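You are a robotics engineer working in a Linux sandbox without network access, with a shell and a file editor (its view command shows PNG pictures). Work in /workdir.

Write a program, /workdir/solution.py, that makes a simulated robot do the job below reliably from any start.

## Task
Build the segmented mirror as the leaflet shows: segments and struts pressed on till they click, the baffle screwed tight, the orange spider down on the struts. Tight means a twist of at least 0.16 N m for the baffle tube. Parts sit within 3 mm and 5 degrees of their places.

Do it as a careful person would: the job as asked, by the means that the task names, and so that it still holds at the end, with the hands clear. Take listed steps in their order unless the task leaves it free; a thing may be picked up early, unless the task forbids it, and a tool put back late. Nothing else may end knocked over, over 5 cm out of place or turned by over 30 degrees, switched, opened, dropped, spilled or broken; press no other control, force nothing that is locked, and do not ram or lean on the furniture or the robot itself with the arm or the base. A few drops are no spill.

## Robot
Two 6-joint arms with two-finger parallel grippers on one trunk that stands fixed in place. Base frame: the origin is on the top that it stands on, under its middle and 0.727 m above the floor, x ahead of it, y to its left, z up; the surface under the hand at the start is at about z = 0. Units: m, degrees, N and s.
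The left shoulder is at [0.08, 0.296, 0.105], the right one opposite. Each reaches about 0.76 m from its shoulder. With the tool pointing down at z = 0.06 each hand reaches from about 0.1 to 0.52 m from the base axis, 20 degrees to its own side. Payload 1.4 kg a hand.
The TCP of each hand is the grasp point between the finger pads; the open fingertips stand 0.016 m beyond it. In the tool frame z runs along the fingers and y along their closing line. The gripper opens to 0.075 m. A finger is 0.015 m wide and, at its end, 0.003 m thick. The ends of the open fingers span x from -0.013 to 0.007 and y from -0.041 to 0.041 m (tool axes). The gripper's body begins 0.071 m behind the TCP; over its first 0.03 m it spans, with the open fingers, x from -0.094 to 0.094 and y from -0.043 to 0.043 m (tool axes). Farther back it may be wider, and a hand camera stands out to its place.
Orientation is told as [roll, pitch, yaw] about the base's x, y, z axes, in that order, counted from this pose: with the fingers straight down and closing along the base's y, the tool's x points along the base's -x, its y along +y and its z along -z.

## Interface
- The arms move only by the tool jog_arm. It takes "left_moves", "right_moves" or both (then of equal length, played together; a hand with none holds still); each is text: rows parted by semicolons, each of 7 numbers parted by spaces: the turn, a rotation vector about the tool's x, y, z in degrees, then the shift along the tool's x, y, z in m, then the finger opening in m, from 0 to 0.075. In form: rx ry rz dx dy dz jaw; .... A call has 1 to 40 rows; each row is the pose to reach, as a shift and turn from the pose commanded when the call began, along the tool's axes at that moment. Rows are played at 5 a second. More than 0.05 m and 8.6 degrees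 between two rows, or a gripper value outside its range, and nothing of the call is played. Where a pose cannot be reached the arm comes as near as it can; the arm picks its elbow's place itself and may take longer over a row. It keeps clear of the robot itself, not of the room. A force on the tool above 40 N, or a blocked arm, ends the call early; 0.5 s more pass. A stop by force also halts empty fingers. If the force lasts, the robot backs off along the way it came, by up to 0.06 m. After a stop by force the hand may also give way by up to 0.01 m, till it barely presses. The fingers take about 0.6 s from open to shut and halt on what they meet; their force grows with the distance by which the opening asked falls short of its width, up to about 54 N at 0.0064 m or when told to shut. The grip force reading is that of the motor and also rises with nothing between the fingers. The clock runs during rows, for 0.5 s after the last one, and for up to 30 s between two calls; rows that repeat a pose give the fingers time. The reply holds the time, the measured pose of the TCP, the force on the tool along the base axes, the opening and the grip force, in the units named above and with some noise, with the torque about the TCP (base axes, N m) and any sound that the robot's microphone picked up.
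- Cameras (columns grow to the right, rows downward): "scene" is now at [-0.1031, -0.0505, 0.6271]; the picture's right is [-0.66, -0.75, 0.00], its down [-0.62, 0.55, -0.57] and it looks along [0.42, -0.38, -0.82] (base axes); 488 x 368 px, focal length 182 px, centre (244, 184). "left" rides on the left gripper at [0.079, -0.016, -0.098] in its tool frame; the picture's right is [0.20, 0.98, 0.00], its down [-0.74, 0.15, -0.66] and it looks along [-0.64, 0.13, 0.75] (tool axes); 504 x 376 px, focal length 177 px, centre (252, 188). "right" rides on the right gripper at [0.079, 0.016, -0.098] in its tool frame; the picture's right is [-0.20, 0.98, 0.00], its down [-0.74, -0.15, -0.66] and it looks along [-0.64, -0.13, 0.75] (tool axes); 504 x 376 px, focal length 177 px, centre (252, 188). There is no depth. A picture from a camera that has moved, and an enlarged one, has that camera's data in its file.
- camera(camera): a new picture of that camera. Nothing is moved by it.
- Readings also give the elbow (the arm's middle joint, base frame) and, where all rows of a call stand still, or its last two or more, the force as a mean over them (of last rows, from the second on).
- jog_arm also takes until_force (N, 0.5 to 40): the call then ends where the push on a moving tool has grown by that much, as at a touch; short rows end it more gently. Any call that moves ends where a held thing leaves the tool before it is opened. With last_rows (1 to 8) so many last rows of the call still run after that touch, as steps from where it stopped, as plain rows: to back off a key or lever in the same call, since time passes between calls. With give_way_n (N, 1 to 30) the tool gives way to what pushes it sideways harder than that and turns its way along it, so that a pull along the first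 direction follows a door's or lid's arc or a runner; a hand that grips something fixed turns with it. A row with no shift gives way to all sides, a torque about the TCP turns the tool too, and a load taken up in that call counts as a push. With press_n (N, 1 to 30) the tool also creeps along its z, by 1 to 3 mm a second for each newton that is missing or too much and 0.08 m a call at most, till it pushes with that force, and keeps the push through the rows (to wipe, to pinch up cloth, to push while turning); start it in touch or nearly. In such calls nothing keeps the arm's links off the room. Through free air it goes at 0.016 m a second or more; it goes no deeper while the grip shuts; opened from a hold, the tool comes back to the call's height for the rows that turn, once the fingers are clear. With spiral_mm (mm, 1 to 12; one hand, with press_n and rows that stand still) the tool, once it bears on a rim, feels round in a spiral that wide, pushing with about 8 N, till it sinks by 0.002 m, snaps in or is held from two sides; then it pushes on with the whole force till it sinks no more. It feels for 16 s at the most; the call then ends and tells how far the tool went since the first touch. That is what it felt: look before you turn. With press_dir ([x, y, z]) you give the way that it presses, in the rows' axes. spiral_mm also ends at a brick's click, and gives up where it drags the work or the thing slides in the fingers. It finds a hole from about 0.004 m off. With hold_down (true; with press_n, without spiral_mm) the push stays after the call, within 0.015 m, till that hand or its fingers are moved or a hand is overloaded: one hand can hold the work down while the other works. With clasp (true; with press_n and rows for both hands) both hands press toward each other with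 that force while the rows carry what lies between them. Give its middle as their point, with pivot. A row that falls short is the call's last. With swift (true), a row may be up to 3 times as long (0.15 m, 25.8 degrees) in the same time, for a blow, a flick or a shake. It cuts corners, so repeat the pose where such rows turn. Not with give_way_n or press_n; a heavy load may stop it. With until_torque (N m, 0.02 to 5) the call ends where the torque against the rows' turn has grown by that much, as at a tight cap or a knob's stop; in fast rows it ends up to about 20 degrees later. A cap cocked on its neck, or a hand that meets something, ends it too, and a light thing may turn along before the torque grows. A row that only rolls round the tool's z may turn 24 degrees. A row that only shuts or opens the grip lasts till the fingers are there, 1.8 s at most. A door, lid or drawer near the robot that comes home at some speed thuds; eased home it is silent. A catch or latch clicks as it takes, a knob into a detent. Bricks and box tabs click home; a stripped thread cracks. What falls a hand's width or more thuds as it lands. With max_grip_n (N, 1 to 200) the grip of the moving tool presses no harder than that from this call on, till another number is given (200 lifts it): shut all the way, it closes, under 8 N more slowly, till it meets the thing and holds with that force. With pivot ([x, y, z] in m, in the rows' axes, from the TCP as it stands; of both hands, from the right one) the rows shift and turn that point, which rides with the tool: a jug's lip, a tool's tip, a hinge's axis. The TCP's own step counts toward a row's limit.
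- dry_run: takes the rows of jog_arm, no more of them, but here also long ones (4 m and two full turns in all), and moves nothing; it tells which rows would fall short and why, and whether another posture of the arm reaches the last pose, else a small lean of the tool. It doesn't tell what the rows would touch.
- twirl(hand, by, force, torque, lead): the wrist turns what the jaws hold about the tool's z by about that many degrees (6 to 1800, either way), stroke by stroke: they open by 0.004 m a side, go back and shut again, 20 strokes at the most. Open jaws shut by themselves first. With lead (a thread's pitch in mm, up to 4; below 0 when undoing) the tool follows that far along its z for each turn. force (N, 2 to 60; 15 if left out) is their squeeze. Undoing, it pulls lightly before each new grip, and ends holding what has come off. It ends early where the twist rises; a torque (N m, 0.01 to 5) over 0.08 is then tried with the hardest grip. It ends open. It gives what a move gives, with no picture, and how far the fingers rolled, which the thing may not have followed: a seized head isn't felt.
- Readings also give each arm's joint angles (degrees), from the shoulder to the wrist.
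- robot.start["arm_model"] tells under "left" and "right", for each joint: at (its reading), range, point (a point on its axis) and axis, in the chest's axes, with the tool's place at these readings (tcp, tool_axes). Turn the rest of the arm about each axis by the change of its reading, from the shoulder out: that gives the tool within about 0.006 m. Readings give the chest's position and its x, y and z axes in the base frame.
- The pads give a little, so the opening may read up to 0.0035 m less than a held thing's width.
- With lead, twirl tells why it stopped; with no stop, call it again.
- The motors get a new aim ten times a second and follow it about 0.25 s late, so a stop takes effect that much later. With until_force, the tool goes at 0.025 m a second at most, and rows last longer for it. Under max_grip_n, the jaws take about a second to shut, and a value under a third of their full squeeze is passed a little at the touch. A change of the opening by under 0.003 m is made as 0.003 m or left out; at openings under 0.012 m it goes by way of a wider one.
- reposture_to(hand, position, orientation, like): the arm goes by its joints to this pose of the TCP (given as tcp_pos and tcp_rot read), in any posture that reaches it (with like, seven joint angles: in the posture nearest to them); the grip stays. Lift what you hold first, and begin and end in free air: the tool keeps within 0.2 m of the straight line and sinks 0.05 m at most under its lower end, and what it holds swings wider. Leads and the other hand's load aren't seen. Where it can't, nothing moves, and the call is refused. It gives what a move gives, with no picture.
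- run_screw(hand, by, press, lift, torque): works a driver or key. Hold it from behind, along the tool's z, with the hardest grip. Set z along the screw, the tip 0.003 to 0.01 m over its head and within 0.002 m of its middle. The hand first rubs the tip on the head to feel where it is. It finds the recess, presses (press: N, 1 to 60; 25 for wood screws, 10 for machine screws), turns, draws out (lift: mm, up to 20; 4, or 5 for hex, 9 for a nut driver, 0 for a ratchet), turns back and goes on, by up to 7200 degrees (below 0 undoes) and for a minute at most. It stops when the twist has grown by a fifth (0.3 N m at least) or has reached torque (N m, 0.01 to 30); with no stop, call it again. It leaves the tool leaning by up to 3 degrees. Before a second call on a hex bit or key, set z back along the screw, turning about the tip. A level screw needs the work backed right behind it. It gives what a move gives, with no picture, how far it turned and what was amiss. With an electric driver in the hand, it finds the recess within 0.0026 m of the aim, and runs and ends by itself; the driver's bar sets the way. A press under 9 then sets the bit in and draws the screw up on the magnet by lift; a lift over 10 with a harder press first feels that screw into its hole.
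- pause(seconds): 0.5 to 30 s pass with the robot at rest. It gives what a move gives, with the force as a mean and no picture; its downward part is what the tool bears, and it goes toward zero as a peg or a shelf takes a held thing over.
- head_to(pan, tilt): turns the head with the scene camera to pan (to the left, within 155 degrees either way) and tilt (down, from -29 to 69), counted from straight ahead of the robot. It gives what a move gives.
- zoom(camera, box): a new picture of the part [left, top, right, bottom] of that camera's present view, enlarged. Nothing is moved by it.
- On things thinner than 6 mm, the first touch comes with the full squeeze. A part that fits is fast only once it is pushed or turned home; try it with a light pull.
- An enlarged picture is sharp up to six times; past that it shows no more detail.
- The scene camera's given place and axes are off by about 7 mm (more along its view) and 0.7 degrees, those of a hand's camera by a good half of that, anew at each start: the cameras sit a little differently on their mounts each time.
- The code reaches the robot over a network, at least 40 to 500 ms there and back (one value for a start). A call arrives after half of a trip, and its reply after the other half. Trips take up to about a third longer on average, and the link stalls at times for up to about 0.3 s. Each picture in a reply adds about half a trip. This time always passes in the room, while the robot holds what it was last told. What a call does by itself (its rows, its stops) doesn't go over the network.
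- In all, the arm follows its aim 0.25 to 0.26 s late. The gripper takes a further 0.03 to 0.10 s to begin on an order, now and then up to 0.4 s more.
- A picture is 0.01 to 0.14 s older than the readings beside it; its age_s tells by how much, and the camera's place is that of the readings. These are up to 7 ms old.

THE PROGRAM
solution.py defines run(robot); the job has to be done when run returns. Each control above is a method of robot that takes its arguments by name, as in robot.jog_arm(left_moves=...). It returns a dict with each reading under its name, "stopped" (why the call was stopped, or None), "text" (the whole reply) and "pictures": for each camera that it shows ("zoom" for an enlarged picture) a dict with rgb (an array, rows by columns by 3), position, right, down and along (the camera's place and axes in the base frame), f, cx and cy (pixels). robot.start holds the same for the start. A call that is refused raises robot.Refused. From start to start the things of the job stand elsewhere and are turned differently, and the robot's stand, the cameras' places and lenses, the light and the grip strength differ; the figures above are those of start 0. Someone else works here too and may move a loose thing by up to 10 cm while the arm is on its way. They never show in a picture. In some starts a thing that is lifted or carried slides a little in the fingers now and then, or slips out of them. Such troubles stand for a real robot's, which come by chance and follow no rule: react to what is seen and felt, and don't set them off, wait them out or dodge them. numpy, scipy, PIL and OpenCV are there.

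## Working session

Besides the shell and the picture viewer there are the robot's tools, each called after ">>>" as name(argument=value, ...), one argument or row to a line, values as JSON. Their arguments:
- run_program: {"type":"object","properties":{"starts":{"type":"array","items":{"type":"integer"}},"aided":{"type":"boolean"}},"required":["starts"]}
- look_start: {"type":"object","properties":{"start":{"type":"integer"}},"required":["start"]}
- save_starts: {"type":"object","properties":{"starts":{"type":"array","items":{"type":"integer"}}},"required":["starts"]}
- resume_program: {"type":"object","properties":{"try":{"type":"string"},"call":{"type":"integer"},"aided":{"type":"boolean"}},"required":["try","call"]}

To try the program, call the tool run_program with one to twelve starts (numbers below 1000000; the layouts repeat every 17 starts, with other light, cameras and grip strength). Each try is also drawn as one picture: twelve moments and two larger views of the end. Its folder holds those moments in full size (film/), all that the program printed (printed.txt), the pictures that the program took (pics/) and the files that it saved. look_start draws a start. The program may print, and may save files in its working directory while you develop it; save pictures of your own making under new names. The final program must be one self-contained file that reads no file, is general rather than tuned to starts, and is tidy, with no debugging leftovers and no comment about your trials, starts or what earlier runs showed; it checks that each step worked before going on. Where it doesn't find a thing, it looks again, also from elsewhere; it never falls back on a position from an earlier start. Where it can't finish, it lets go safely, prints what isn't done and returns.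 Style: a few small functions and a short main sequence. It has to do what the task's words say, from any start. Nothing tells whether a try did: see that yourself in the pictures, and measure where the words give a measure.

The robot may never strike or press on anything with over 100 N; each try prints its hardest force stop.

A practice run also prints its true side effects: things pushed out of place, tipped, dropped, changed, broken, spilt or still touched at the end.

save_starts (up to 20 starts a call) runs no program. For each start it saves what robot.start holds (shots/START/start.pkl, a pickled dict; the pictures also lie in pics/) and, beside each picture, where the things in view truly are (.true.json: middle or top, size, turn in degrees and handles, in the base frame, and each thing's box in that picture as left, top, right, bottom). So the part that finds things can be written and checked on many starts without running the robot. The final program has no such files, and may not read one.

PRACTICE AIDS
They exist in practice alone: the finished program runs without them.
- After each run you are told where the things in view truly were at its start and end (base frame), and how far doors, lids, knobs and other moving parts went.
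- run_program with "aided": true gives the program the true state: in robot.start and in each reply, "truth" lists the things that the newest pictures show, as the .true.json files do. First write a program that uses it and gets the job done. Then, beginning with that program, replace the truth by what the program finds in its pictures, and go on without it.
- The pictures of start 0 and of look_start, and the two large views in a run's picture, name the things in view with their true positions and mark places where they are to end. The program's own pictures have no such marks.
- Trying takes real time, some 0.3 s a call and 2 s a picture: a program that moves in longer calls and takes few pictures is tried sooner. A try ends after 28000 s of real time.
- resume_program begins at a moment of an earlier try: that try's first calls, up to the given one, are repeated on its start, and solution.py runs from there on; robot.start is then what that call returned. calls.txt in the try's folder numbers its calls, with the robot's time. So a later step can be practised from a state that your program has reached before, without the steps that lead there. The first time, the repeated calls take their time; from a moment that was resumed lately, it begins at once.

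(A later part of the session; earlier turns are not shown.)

```bash
cd /workdir; ls; wc -l dev/*.py; cat dev/mk.sh
```

```text
dev
dev_bak1
pics
runs
shots
solution.py
start0
tmp
  138 dev/a_geom.py
  101 dev/b_parts.py
   73 dev/ba.py
    5 dev/build.py
  204 dev/c_vision.py
   26 dev/cal0.py
  248 dev/d_arm.py
   17 dev/dbg.py
   58 dev/e_plan.py
   10 dev/emu.py
   46 dev/exp_base.py
  266 dev/f_find.py
   69 dev/fingerba.py
  355 dev/g_job.py
   40 dev/geo.py
   33 dev/kin.py
    8 dev/tr.py
   30 dev/vis0.py
   78 dev/z_log.py
 1805 total
cd /workdir && python3 dev/build.py dev/a_geom.py dev/b_parts.py dev/c_vision.py dev/d_arm.py dev/e_plan.py dev/f_find.py dev/g_job.py dev/z_log.py ${1:-tmp/e.py} && python3 -c "import solution"
```

```bash
cd /workdir; cat dev/a_geom.py dev/b_parts.py
```

```text
"""Builds the segmented mirror with the arm that stands nearest to its backplate.

Every part is found in pictures by fitting its outline, is measured again in the fingers,
and is then set on its place as the hand camera sees it. Lengths are in metres.
"""
import copy
import itertools
import re
from dataclasses import dataclass

import cv2
import numpy as np
from scipy import ndimage
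from scipy.optimize import least_squares
from scipy.spatial import ConvexHull
from scipy.spatial.transform import Rotation

DEG = np.pi / 180
UP = np.array([0.0, 0.0, 1.0])
inv = np.linalg.inv
norm = np.linalg.norm


# ---------------------------------------------------------------- poses

def pose(shift=(0, 0, 0), turn=(0, 0, 0)):
    """A 4x4 pose from a shift and a rotation vector."""
    T = np.eye(4)
    T[:3, :3] = cv2.Rodrigues(np.array(turn, float))[0]
    T[:3, 3] = shift
    return T


def upright(place, yaw=0.0):
    return pose(place, (0, 0, yaw))


def turned(T, *degrees):
    """A pose turned about its own z by each of these angles."""
    return [T @ upright((0, 0, 0), angle * DEG) for angle in degrees]


def grid(span, step, axes=((1, 0, 0), (0, 1, 0))):
    """Shifts that fill a square."""
    marks = np.arange(-span, span + 1e-9, step)
    return np.array(list(itertools.product(marks, marks))) @ axes


def raised(T, height):
    return pose((0, 0, height)) @ T


def backed(tool, distance):
    return tool @ pose(-UP * distance)


def turn_of(T):
    return Rotation.from_matrix(T[..., :3, :3]).as_rotvec()


def yaw_of(T):
    return np.arctan2(T[1, 0], T[0, 0])


def tilt_of(T):
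    return np.arccos(np.clip(T[2, 2], -1, 1))


def bearing(v):
    return np.arctan2(v[1], v[0])


def polar(radius, angle, z=0.0):
    return np.array([radius * np.cos(angle), radius * np.sin(angle), z])


def wrapped(angle, period=2 * np.pi):
    return (angle + period / 2) % period - period / 2


def apply(T, points):
    return np.asarray(points) @ T[:3, :3].T + T[:3, 3]


def apart(A, B):
    """The level distance between two poses."""
    return norm(A[:2, 3] - B[:2, 3])


# ---------------------------------------------------------------- shapes

class Solid:
    """A convex piece of a thing. Its colour tells how its outline shows; None only hides."""

    def __init__(self, corners, colour=None):
        self.corners, self.colour = np.array(corners, float), colour
        self.planes = np.unique(ConvexHull(self.corners).equations.round(7), axis=0)
        self.middle = self.corners.mean(0)
        self.radius = norm(self.corners - self.middle, axis=1).max()

    def gap(self, points):
        """How far points lie outside, at the least."""
        return (points @ self.planes[:, :3].T + self.planes[:, 3]).max(-1)

    def depth(self, origin, rays):
        """How far along each ray the solid begins; infinite where it is missed."""
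        slope = rays @ self.planes[:, :3].T
        reach = -(self.planes[:, :3] @ origin + self.planes[:, 3]) / (slope + 1e-12)
        enter = np.where(slope < 0, reach, 0).max(1)
        return np.where(enter < np.where(slope >= 0, reach, np.inf).min(1), enter, np.inf)


def lathe(profile, colour=None, at=(0, 0, 0), sides=24, phase=0.0):
    """A solid round a vertical axis, from (radius, height) pairs."""
    angles = phase + np.arange(sides) * 2 * np.pi / sides
    return Solid([polar(r, a, z) + at for r, z in profile for a in angles], colour)


def rod(radius, bottom, top, colour=None, **more):
    return lathe([(radius, bottom), (radius, top)], colour, **more)


def block(xs, ys, zs, colour=None, yaw=0.0):
    return Solid(apply(upright((0, 0, 0), yaw), list(itertools.product(xs, ys, zs))), colour)


def box_round(T, solids, margin):
    """The corners of a box round a thing."""
    corners = np.vstack([solid.corners for solid in solids])
    return apply(T, list(itertools.product(*zip(corners.min(0) - margin, corners.max(0) + margin))))


def placed(T, solids):
    return [Solid(apply(T, solid.corners), solid.colour) for solid in solids]


def row_of_balls(a, b, radius, count):
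    return [(*p, radius) for p in np.linspace(a, b, count)]
from a_geom import *  #dev


# ---------------------------------------------------------------- the kit

# The backplate's x axis points to the socket that is nearest to the leaflet.
PLATE_TOP = 0.029
PEGS = [upright(polar(0.052, a * DEG, 0.003), a * DEG) for a in range(-90, 270, 60)]
SOCKETS = [upright(polar(0.090, a * DEG, 0.001)) for a in (0, 120, 240)]
PLATE = [rod(0.1049, -0.0089, -0.0011, "white", sides=48), rod(0.011, 0, 0.012)]
for spot in (peg[:3, 3] * (1, 1, 0) for peg in PEGS):
    PLATE += [rod(0.01495, -0.0003, 0.003, "dark", at=spot), rod(0.008, 0, 0.011, at=spot, sides=6)]
for spot in (socket[:3, 3] * (1, 1, 0) for socket in SOCKETS):
    PLATE += [rod(0.010, 0, 0.0178, at=spot), rod(0.0062, 0.0179, 0.018, "dark", at=spot)]

HEXAGON = [lathe([(0.0283, 0), (0.02872, 0.0004), (0.02872, 0.0157), (0.0284, 0.016)], "gold", sides=6, phase=30 * DEG)]
TUBE = [lathe([(0.017, 0), (0.0174, 0.032), (0.0174, 0.055), (0.0164, 0.056)], "dark")]
STICK = [rod(0.0058, 0, 0.018), rod(0.0058, 0.018, 0.108, "dark"), rod(0.0058, 0.108, 0.1145, "white"),
         rod(0.0033, 0.1145, 0.128, sides=12)]
STAR = [lathe([(0.016, 0), (0.016, 0.025), (0.0142, 0.027)], "orange")]
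for arm_angle in (0, 120 * DEG, 240 * DEG):
    STAR += [block((0.012, 0.083), (-0.0019, 0.0019), (0, 0.0085), "orange", arm_angle),
             rod(0.0091, 0, 0.0082, "orange", at=polar(0.09, arm_angle))]

CUPS = [pose((x, 0, 0.005)) for x in (-0.05, 0, 0.05)]
RACK = [block((-0.084, 0.084), (-0.0235, 0.0235), (0, 0.005), "blue")]
RACK += [rod(0.0119, 0, 0.024, "blue", at=cup[:3, 3]) for cup in CUPS]


def printed(across, up, colour):
    """A patch of the leaflet's face, from its edges along and up the face."""
    face = pose((0, -0.0965, 0), (63 * DEG, 0, 0))
    layers = (0, 0.001) if colour == "card" else (0.001, 0.002)
    return Solid(apply(face, list(itertools.product(across, up, layers))), colour)


TENT = [Solid([(x, y, z) for x in (-0.21, 0.21) for y, z in ((-0.0965, 0), (0.0965, 0), (0.039, 0.266))])]
PAGE = [printed((-0.21, 0.21), (0, 0.297), "card"), printed((-0.197, 0.088), (0.272, 0.291), "dark")]
PAGE += [printed((x - 0.026, x + 0.026), (y - 0.016, y + 0.016), "gold") for x, y in (
    (-0.038, 0.208), (0.050, 0.200), (0.149, 0.189), (-0.151, 0.042), (-0.048, 0.042), (0.052, 0.056), (0.151, 0.064))]


@dataclass(eq=False)
class Kind:
    """A kind of thing, with what it takes to find it."""
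    name: str
    solids: list
    turns: int          # how many of its turns about its upright axis look alike
    colour: str         # from afar it is a patch of this colour,
    height: float       # at this height
    size: float         # and of about this radius
    yaw_step: float     # in degrees, when it is searched for
    rivals: list        # turns or shifts of it that look nearly alike


@dataclass(eq=False)
class Part(Kind):
    """A kind of part, with what it takes to grip it and to put it on."""
    balls: list
    width: float
    length: float
    leans: tuple        # in degrees, how it may lie after a fall
    headings: range     # of the hand, in the part's axes
    tilts: tuple        # of the hand that puts it on, the best first
    spare_tilts: tuple  # of a hand that only fetches it to a better spot
    grip_height: float  # of the fingertips
    standoff: float     # how far back from there the hand is well clear of it
    lead: float         # how far above its place it first meets what it goes on


ROUND, ANY_HEADING = 24, range(0, 360, 15)
BACKPLATE = Kind("backplate", PLATE, 3, "white", PLATE_TOP, 0.08, 5, [upright((0, 0, 0), 60 * DEG)])
FULL_RACK = Kind("strut rack", RACK + [solid for cup in CUPS for solid in placed(cup, STICK)],
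                 2, "dark", 0.03, 0.04, 6, [pose((x, 0, 0)) for x in (-0.05, 0.05)])
SEGMENT = Part("mirror segment", HEXAGON, 6, "gold", 0.012, 0.025, 15, [],
               balls=[(*polar(0.02, a * DEG, 0.008), 0.01) for a in range(30, 390, 60)],
               width=0.050, length=0.016, leans=(0, 20, 40), headings=range(30, 390, 60),
               tilts=(10, 0, 20, 28, -10), spare_tilts=(-20, -30, 37, -40, 45),
               grip_height=0.0055, standoff=0.065, lead=0.008)
BAFFLE = Part("baffle tube", TUBE, ROUND, "dark", 0.03, 0.02, 360, [],
              balls=row_of_balls((0, 0, 0.015), (0, 0, 0.04), 0.02, 3),
              width=0.035, length=0.056, leans=(0, 90), headings=ANY_HEADING,
              tilts=(0,), spare_tilts=(20, -20, 35, -35, 45, 55, 65, 90, -90),
              grip_height=0.036, standoff=0.045, lead=0.012)
STRUT = Part("strut", STICK, ROUND, "dark", 0.006, 0.01, 360, [],
             balls=row_of_balls((0, 0, 0.006), (0, 0, 0.122), 0.007, 12),
             width=0.012, length=0.128, leans=(0, 75, 90, 105), headings=ANY_HEADING,
             tilts=(20, 30, 10, 40), spare_tilts=(0, -20, 55, 65, 90, -90),
             grip_height=0.07, standoff=0.085, lead=0.018)
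SPIDER = Part("spider", STAR, 3, "orange", 0.02, 0.02, 4, [],
              balls=[ball for socket in SOCKETS for ball in row_of_balls(UP * 0.008, socket[:3, 3] + UP * 0.004, 0.01, 7)],
              width=0.032, length=0.027, leans=(0, 20), headings=ANY_HEADING,
              tilts=(20, 10, 30, 40), spare_tilts=(0, -20, 48),
              grip_height=0.013, standoff=0.05, lead=0.014)


# The work place: the wall in the backplate's axes, the robot's mast in its own.
WALL = [block((0.42, 0.6), (-1, 1), (-0.1, 1))]
MAST = [rod(0.055, 0, 0.04), Solid([polar(0.03, a) + at for a in range(7) for at in ((0, 0, 0), (-0.12, 0, 0.5))])]
ARM_FOOT = [rod(0.05, 0, 0.09), block((-0.04, 0.04), (-0.105, 0.105), (0, 0.006))]
SHOULDER = [lathe([(0.055, 0), (0.07, 0.08), (0.07, 0.135), (0.04, 0.165)], sides=12)]
```

```bash
cd /workdir; cat dev/g_job.py
```

```text
from f_find import *  #dev


# ---------------------------------------------------------------- choosing a grip

def grips(part, tilt):
    """The tool's poses in a part's axes, one for each heading; across a lying part they reach past its axis."""
    tip = UP * (part.grip_height + 0.006 * abs(np.sin(tilt * DEG)))
    holds = np.array([grasp_pose(tip, heading * DEG, tilt * DEG) for heading in part.headings])
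    return backed(holds, -part.width / 6 * (abs(tilt) > 50))


def merit(bench, part, tools, without=()):
    """How well each tool pose suits for taking or leaving a part; minus infinity where it does not."""
    arm = bench.arm
    stages = [backed(tools, share * part.standoff) for share in (0, 0.2, 0.5, 1)] + [raised(tools, part.lead + 0.025)]
    q, ok = arm.reaches(stages)
    q, ok = q.reshape(len(stages), -1, 6), ok.reshape(len(stages), -1).all(0)
    ok &= np.ptp(q, axis=0).max(1) < 60 * DEG
    room = np.full(len(tools), -np.inf)
    if ok.any():
        balls, bodies = hand_balls(part.width + 0.014, arm.mount[:3, 3]), bench.obstacles(without, -0.006)
        room[ok] = clearance(arm, q[:, ok].reshape(-1, 6), balls, bodies).reshape(len(stages), -1).min(0)
    score = 100 * np.minimum(room, 0.008) - 0.2 * q[0, :, 5] ** 2 - 2 * np.maximum(q[0, :, 2] - 142 * DEG, 0)
    for tool in bench.tried:
        miss = inv(tool) @ tools
        score -= 2 * (norm(miss[:, :3, 3], axis=1) < 0.02) * (norm(turn_of(miss), axis=1) < 18 * DEG)
    return np.where(room > -0.002, score, -np.inf)


def choose(bench, part, place):
    """The loose part and the grip that suit best for a place, or else for bringing a part to a better spot."""
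    headings = np.radians(part.headings)
    alike = abs(wrapped(headings[:, None] - headings, 2 * np.pi / part.turns)) < DEG
    options = []
    for rank, tilt in enumerate(part.tilts + part.spare_tilts):
        holds, there = grips(part, tilt), -2.5
        if tilt in part.tilts:
            there = np.maximum(np.where(alike, merit(bench, part, place @ holds), -np.inf).max(1), there)
        for thing in bench.loose:
            if thing.kind is part:
                scores = merit(bench, part, thing.pose @ holds, [thing.pose]) + there
                options.append((scores.max() - 0.15 * rank + 10 * bool(thing.views), thing, holds[scores.argmax()]))
        score, thing, hold = max(options, key=lambda option: option[0], default=(-np.inf, None, None))
        if rank >= 2 and score > 0.5 and not any(other.views for other in bench.loose):
            break
    if score == -np.inf:
        raise Trouble(f"no {part.name} can be gripped")
    print("  choose", part.name, fmt(thing.pose), "tilt", round(hold_tilt(inv(hold))), "score", round(score, 2))  #dbg
    return thing, hold


def hold_tilt(in_hand):
    """By how many degrees the hand leans on a part that sits thus in it."""
    return np.arctan2(-in_hand[0, 2], -in_hand[2, 2]) / DEG


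def best_turn(bench, places):
    """Of these places, each in the turns that look alike, the best for the part as it sits in the fingers."""
    part = bench.held.kind
    options = np.array([T for place in places for T in turned(place, *np.arange(0, 360, 360 / part.turns))])
    scores = merit(bench, part, options @ inv(bench.held.pose))
    return options[scores.argmax()] if scores.max() > -3.1 else None


# ---------------------------------------------------------------- taking a part

def locate(bench, thing):
    """Put a loose thing's pose right from a close look; look round for it if it is gone."""
    part, known = thing.kind, thing.pose.copy()
    racked = [t for t in bench.loose if t.kind is STRUT and not t.views
              and any(apart(t.pose, bench.rack @ cup) < 0.005 for cup in CUPS)]
    group = [(t.pose, STICK) for t in racked] + [(bench.rack, RACK)] if thing in racked else [(thing.pose, part.solids)]
    solids = [solid for T, pieces in group for solid in placed(inv(known) @ T, pieces)]
    view = bench.from_hand(box_round(known, part.solids, 0.03), [T for T, _ in group])
    if thing.views:
        seen = fit_fallen([view], fit_fallen([view, *thing.views], known, part).pose, part, 0.2)
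    else:
        seen = pinpoint(view, known, part, 0.004, solids)
        seen.pose = upright(seen.pose[:3, 3], yaw_of(seen.pose))
    print("    locate", fmt(inv(known) @ seen.pose), round(seen.share, 2), seen.count, round(likeness(view, seen.pose, solids), 2))  #dbg
    if seen.share + likeness(view, seen.pose, solids) < (0.8 if thing.views else 1.1):
        bench.loose.remove(thing)
        bench.seek(part, apply(known, UP * part.length / 2))
        raise Trouble(f"the {part.name} was not where it had been")
    for T, _ in group:
        T[:] = seen.pose @ inv(known) @ T


def gripping(bench):
    return abs(bench.arm.width + 0.001 - bench.held.kind.width) < 0.004


def check_grip(bench):
    if not gripping(bench):
        raise Trouble(f"the {bench.held.kind.name} is not in the fingers")


PADS = pose((0, 0, 0.008))


def fit_held(view, tool, held):
    """Put right how a part sits in the fingers: much as before, or slid and turned between the pads."""
    pads, solids = tool @ PADS, placed(inv(PADS) @ held.pose, held.kind.solids)
    pitched = [pads @ pose(turn=(0, pitch * DEG, 0)) for pitch in range(-30, 31, 5)]
    rough = slide([view], pitched, solids, grid(0.024, 0.002, pads[:3, [0, 2]].T), 0.0015)
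    still = fit([view], pads, solids, (0.002, 0.001, 0.002, 0.02, 0.002, 0.02))
    slid = fit([view], rough.pose, solids, (0.003, 0.001, 0.003, 0.02, 0.1, 0.02))
    print("    held", *(f"{fmt(inv(pads) @ f.pose)} {f.share:.2f} {f.count} |" for f in (still, slid)), "SLID" * (strength(slid) > 1.5 * strength(still)))  #dbg
    best = slid if strength(slid) > 1.2 * strength(still) else still
    held.pose = inv(tool) @ best.pose @ inv(PADS) @ held.pose


def pick(bench, part, place):
    """Take a part of this kind and lift it."""
    arm = bench.arm
    if bench.missing(part, 1) > 0:
        bench.survey({part: 1})
    thing, hold = choose(bench, part, place)
    bench.tried.append(thing.pose @ hold)
    arm.jaw = part.width + 0.014
    bench.go(backed(thing.pose @ hold, part.standoff))
    for distance in (part.standoff / 2, 0):
        locate(bench, thing)
        if not arm.shift(backed(thing.pose @ hold, distance)):
            raise Trouble(f"the hand was stopped on its way to the {part.name}")
        arm.settle(backed(thing.pose @ hold, distance), within=0.001)
    arm.grip(0)
    bench.loose.remove(thing)
    bench.held = Thing(part, inv(arm.tool) @ thing.pose)
    check_grip(bench)
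    bench.tried.pop()
    arm.shift(raised(arm.tool, part.lead + 0.025))
    check_grip(bench)
    fit_held(bench.from_hand(box_round(arm.tool @ bench.held.pose, part.solids, 0.015)), arm.tool, bench.held)


# ---------------------------------------------------------------- setting a part down

def carry(bench, goal):
    """Bring the held part to a pose by a clear way."""
    balls = np.array(bench.held.kind.balls)
    balls[:, :3] = apply(bench.held.pose, balls[:, :3])
    bench.go(goal @ inv(bench.held.pose), [balls])


def lower(bench, place, depth=0.004, give=0.005):
    """Take the held part straight down to a depth below its place, or till it is held up; tell its height."""
    arm = bench.arm
    offset = lambda: (arm.tool @ bench.held.pose)[:3, 3] - place[:3, 3]
    slack = arm.read[2, 3] - arm.aim[2, 3]
    for _ in range(25):
        borne = arm.read[2, 3] - arm.aim[2, 3] - slack > give or norm(arm.force) > 25
        if borne or offset()[2] < -depth or not arm.send([pose(np.r_[-0.6 * offset()[:2], -0.002]) @ arm.aim]):
            break
        print("      lower", np.round(offset() * 1e3, 1), "lag", round((arm.read[2, 3] - arm.aim[2, 3] - slack) * 1e3, 1), arm.force)  #dbg
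    check_grip(bench)
    return offset()[2]


def let_go(bench):
    """Ease the push, open the fingers and draw the hand back."""
    arm, part = bench.arm, bench.held.kind
    arm.send([arm.read] * 2)
    arm.grip(part.width + 0.01)
    bench.held = None
    arm.shift(backed(arm.tool, part.standoff))


def free_spot(bench):
    """A pose on the bench for the held part from which it is easy to grip: upright, or else lying across the arm."""
    arm, part = bench.arm, bench.held.kind
    known_ground = Solid([p * (1, 1, 0) + UP * z for p in (*bench.stands, arm.chain.base) for z in (-1, 1)])
    spots = [pose(arm.chain.base) @ upright(polar(radius, angle), angle)
             for radius in (0.22, 0.26, 0.3, 0.34, 0.38) for angle in np.radians(range(-140, 141, 8))]
    reach = max(norm(solid.corners[:, :2], axis=1).max() for solid in part.solids)
    uprights = turned(np.eye(4), *range(0, 360 // part.turns, 20))
    lying = [pose((0, side * part.length / 2, reach), (side * 90 * DEG, 0, 0)) for side in (1, -1)]
    for attitudes, room in ((uprights, reach + 0.035), (lying * (part.turns == ROUND), part.length / 2 + 0.03)):
        free = [T for T in spots if known_ground.gap(T[:3, 3]) < 0 and bench.free_for(T, room)]
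        free.sort(key=lambda T: apart(T, arm.tool))
        for first in range(0, len(free) * bool(attitudes), 6):
            place = best_turn(bench, [T @ attitude for T in free[first:first + 6] for attitude in attitudes])
            if place is not None:
                return place
    raise Trouble(f"there is no spot to put the {part.name} down")


def put_down(bench):
    """Set the held part on a free spot of the bench, to take it anew."""
    arm, held = bench.arm, bench.held
    place = free_spot(bench)
    print("  put_down", fmt(place))  #dbg
    carry(bench, raised(place, held.kind.lead + 0.025))
    check_grip(bench)
    view = bench.from_hand(box_round(arm.tool @ held.pose, held.kind.solids, 0.015))
    fit_held(view, arm.tool, held)
    goal = raised(place, 0.01) @ inv(held.pose)
    arm.shift(goal)
    arm.settle(goal, held.pose[:3, 3], 0.001)
    lower(bench, place, 0.012, 0.004)
    T = arm.tool @ held.pose
    let_go(bench)
    if tilt_of(place) < DEG:
        bench.loose.append(Thing(held.kind, upright(T[:3, 3], yaw_of(T))))
    else:
        bench.seek(held.kind, apply(T, UP * held.kind.length / 2))


# ---------------------------------------------------------------- putting a part on

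def sight_backplate(bench, view, part_pose, part):
    """The backplate's pose in a view that also shows a part."""
    view = copy.copy(view)
    view.bodies = [body for body in view.bodies if body[0] is not bench.plate] + [(part_pose, part.solids)]
    found = fit([view], bench.plate, bench.built, (0.003, 0.003, 0.001, 0.005, 0.005, 0.01), 0.004)
    print("      plate", fmt(inv(bench.plate) @ found.pose), round(found.share, 2), found.count)  #dbg
    return found.pose


def sight_place(bench, seat):
    """A seat's pose, from the same picture as the held part's."""
    arm, held = bench.arm, bench.held
    check_grip(bench)
    boxes = [box_round(T, held.kind.solids, 0.025) for T in (bench.plate @ seat, arm.tool @ held.pose)]
    view = bench.from_hand(np.vstack(boxes))
    fit_held(view, arm.tool, held)
    return sight_backplate(bench, view, arm.tool @ held.pose, held.kind) @ seat


def feel_for_seat(bench, place):
    """Feel round with a part that bears on the rim of its seat; tell where that leaves the seat."""
    arm = bench.arm
    arm.send([arm.read])
    arm.send([arm.aim] * 3, press_n=8, spiral_mm=4, press_dir=[float(c) for c in -arm.aim[2, :3]])
    print("      spiral", fmt(inv(place) @ arm.tool @ bench.held.pose), arm.reply["text"].split("\n")[-3:])  #dbg
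    return pose(((arm.tool @ bench.held.pose)[:3, 3] - place[:3, 3]) * (1, 1, 0)) @ place


def press(bench):
    """Push the held part down till it clicks."""
    arm = bench.arm
    for _ in range(14):
        if any("snap" in sound or "click" in sound for sound in arm.heard):
            return
        if norm(arm.force) > 33 or not arm.send([raised(arm.aim, -0.0015)]):
            break
        print("      press", arm.force, arm.heard)  #dbg
    if not any("snap" in sound or "click" in sound for sound in arm.heard):
        raise Trouble(f"the {bench.held.kind.name} did not click")


def screw(bench, place):
    """Turn the baffle down its thread, stroke by stroke, until it is tight."""
    arm, tip = bench.arm, place[:3, 3] + BAFFLE.grip_height * UP
    headings = bearing(tip - arm.chain.base) + np.radians(np.arange(130, -131, -10))
    tools = np.array([grasp_pose(tip, heading) for heading in headings])
    stretches = ndimage.label(merit(bench, BAFFLE, tools) > -np.inf)[0]
    nearest = (norm(turn_of(inv(arm.tool) @ tools), axis=1) + 10 * (stretches == 0)).argmin()
    postures, total = arm.reaches(tools[stretches == stretches[nearest]])[0], 0
    for _ in range(30 * bool(stretches.any())):
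        arm.send([arm.read])
        arm.grip(BAFFLE.width + 0.013)
        arm.follow(postures[abs(postures - arm.q).max(1).argmin()::-1])
        arm.grip(0, max_grip_n=30)
        whole = arm.follow(postures, until_torque=0.4)
        total += (arm.q - postures[0])[5] / DEG
        print("      stroke", round(total), whole, arm.reply[arm.side + "_ft_torque"], arm.force, fmt(inv(place) @ arm.tool))  #dbg
        if not whole:
            arm.send([arm.aim @ pose(turn=(0, 0, 3 * DEG))] * 3)
            print("      proof", arm.reply[arm.side + "_ft_torque"])  #dbg
        tight = not whole and arm.reply[arm.side + "_ft_torque"][2] > 0.33
        if tight or total > 7 * 360 or not gripping(bench):
            arm.grip(0, max_grip_n=200)
            return tight
    return False


def check_seated(bench, part, seat):
    """See from a picture that a part sits on its seat; if not, it counts as loose again."""
    place = bench.plate @ seat
    view = bench.from_hand(box_round(place, part.solids, 0.04))
    seen = fit_fallen([view], place, part, 0.5)
    miss = inv(sight_backplate(bench, view, seen.pose, part) @ seat) @ seen.pose
    print("    seated", part.name, fmt(miss), round(seen.share, 2), seen.count)  #dbg


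def put_on(bench, seat):
    """Set the held part on its seat, given in the backplate's axes, and make it fast."""
    arm, held, part = bench.arm, bench.held, bench.held.kind
    carry(bench, raised(bench.plate @ seat, part.lead + 0.025))
    bench.tried.append(bench.plate @ seat @ inv(held.pose))
    for height in (part.lead + 0.012, part.lead + 0.004):
        goal = raised(sight_place(bench, seat), height) @ inv(held.pose)
        if not arm.shift(goal):
            raise Trouble(f"the {part.name} was stopped on its way")
        arm.settle(goal, held.pose[:3, 3], 0.0007)
    place = sight_place(bench, seat)
    place = pose(OFFSET) @ place  #dbg
    arm.heard.clear()
    if lower(bench, place) > part.lead / 2:
        place = feel_for_seat(bench, place)
        if lower(bench, place) > part.lead / 2:
            raise Trouble(f"the {part.name} does not find its seat")
    bench.tried.pop()
    if part is BAFFLE:
        if not screw(bench, place):
            let_go(bench)
            raise Trouble("the baffle does not get tight")
    elif part is not SPIDER:
        press(bench)
    let_go(bench)
    check_seated(bench, part, seat)


def recover(bench):
    """After a mishap, come clear, and look for a part that has left the fingers."""
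    arm, held = bench.arm, bench.held
    arm.send([arm.read])
    if held and gripping(bench):
        arm.shift(raised(arm.tool, held.kind.lead + 0.015))
    elif held:
        lost, bench.held = arm.tool @ held.pose, None
        print("      LOST at", fmt(lost), arm.width)  #dbg
        arm.grip(held.kind.width + 0.014)
        arm.shift(backed(arm.tool, 0.04))
        bench.seek(held.kind, apply(lost, UP * held.kind.length / 2))
    else:
        arm.shift(backed(arm.tool, 0.02))


def mount(bench, part, seat):
    """Fetch a part and put it on, trying again after each mishap."""
    bench.tried.clear()
    for _ in range(9):
        try:
            if not bench.held:
                pick(bench, part, bench.plate @ seat)
            fit_to_go = min(part.tilts) - 10 < hold_tilt(bench.held.pose) < max(part.tilts) + 6
            place = best_turn(bench, [bench.plate @ seat]) if fit_to_go else None
            if place is None:
                put_down(bench)
                continue
            put_on(bench, inv(bench.plate) @ place)
            bench.built += placed(inv(bench.plate) @ place, part.solids)
            return
        except Trouble as trouble:
            print(f"{trouble}; trying again")
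            recover(bench)
    raise Trouble(f"the {part.name} could not be put on")


STEPS = ([(SEGMENT, peg) for peg in PEGS] + [(BAFFLE, pose(UP * 0.002))] + [(STRUT, socket) for socket in SOCKETS]
         + [(SPIDER, pose(UP * 0.1155))])
OFFSET = (0, 0, 0)  #dbg
```

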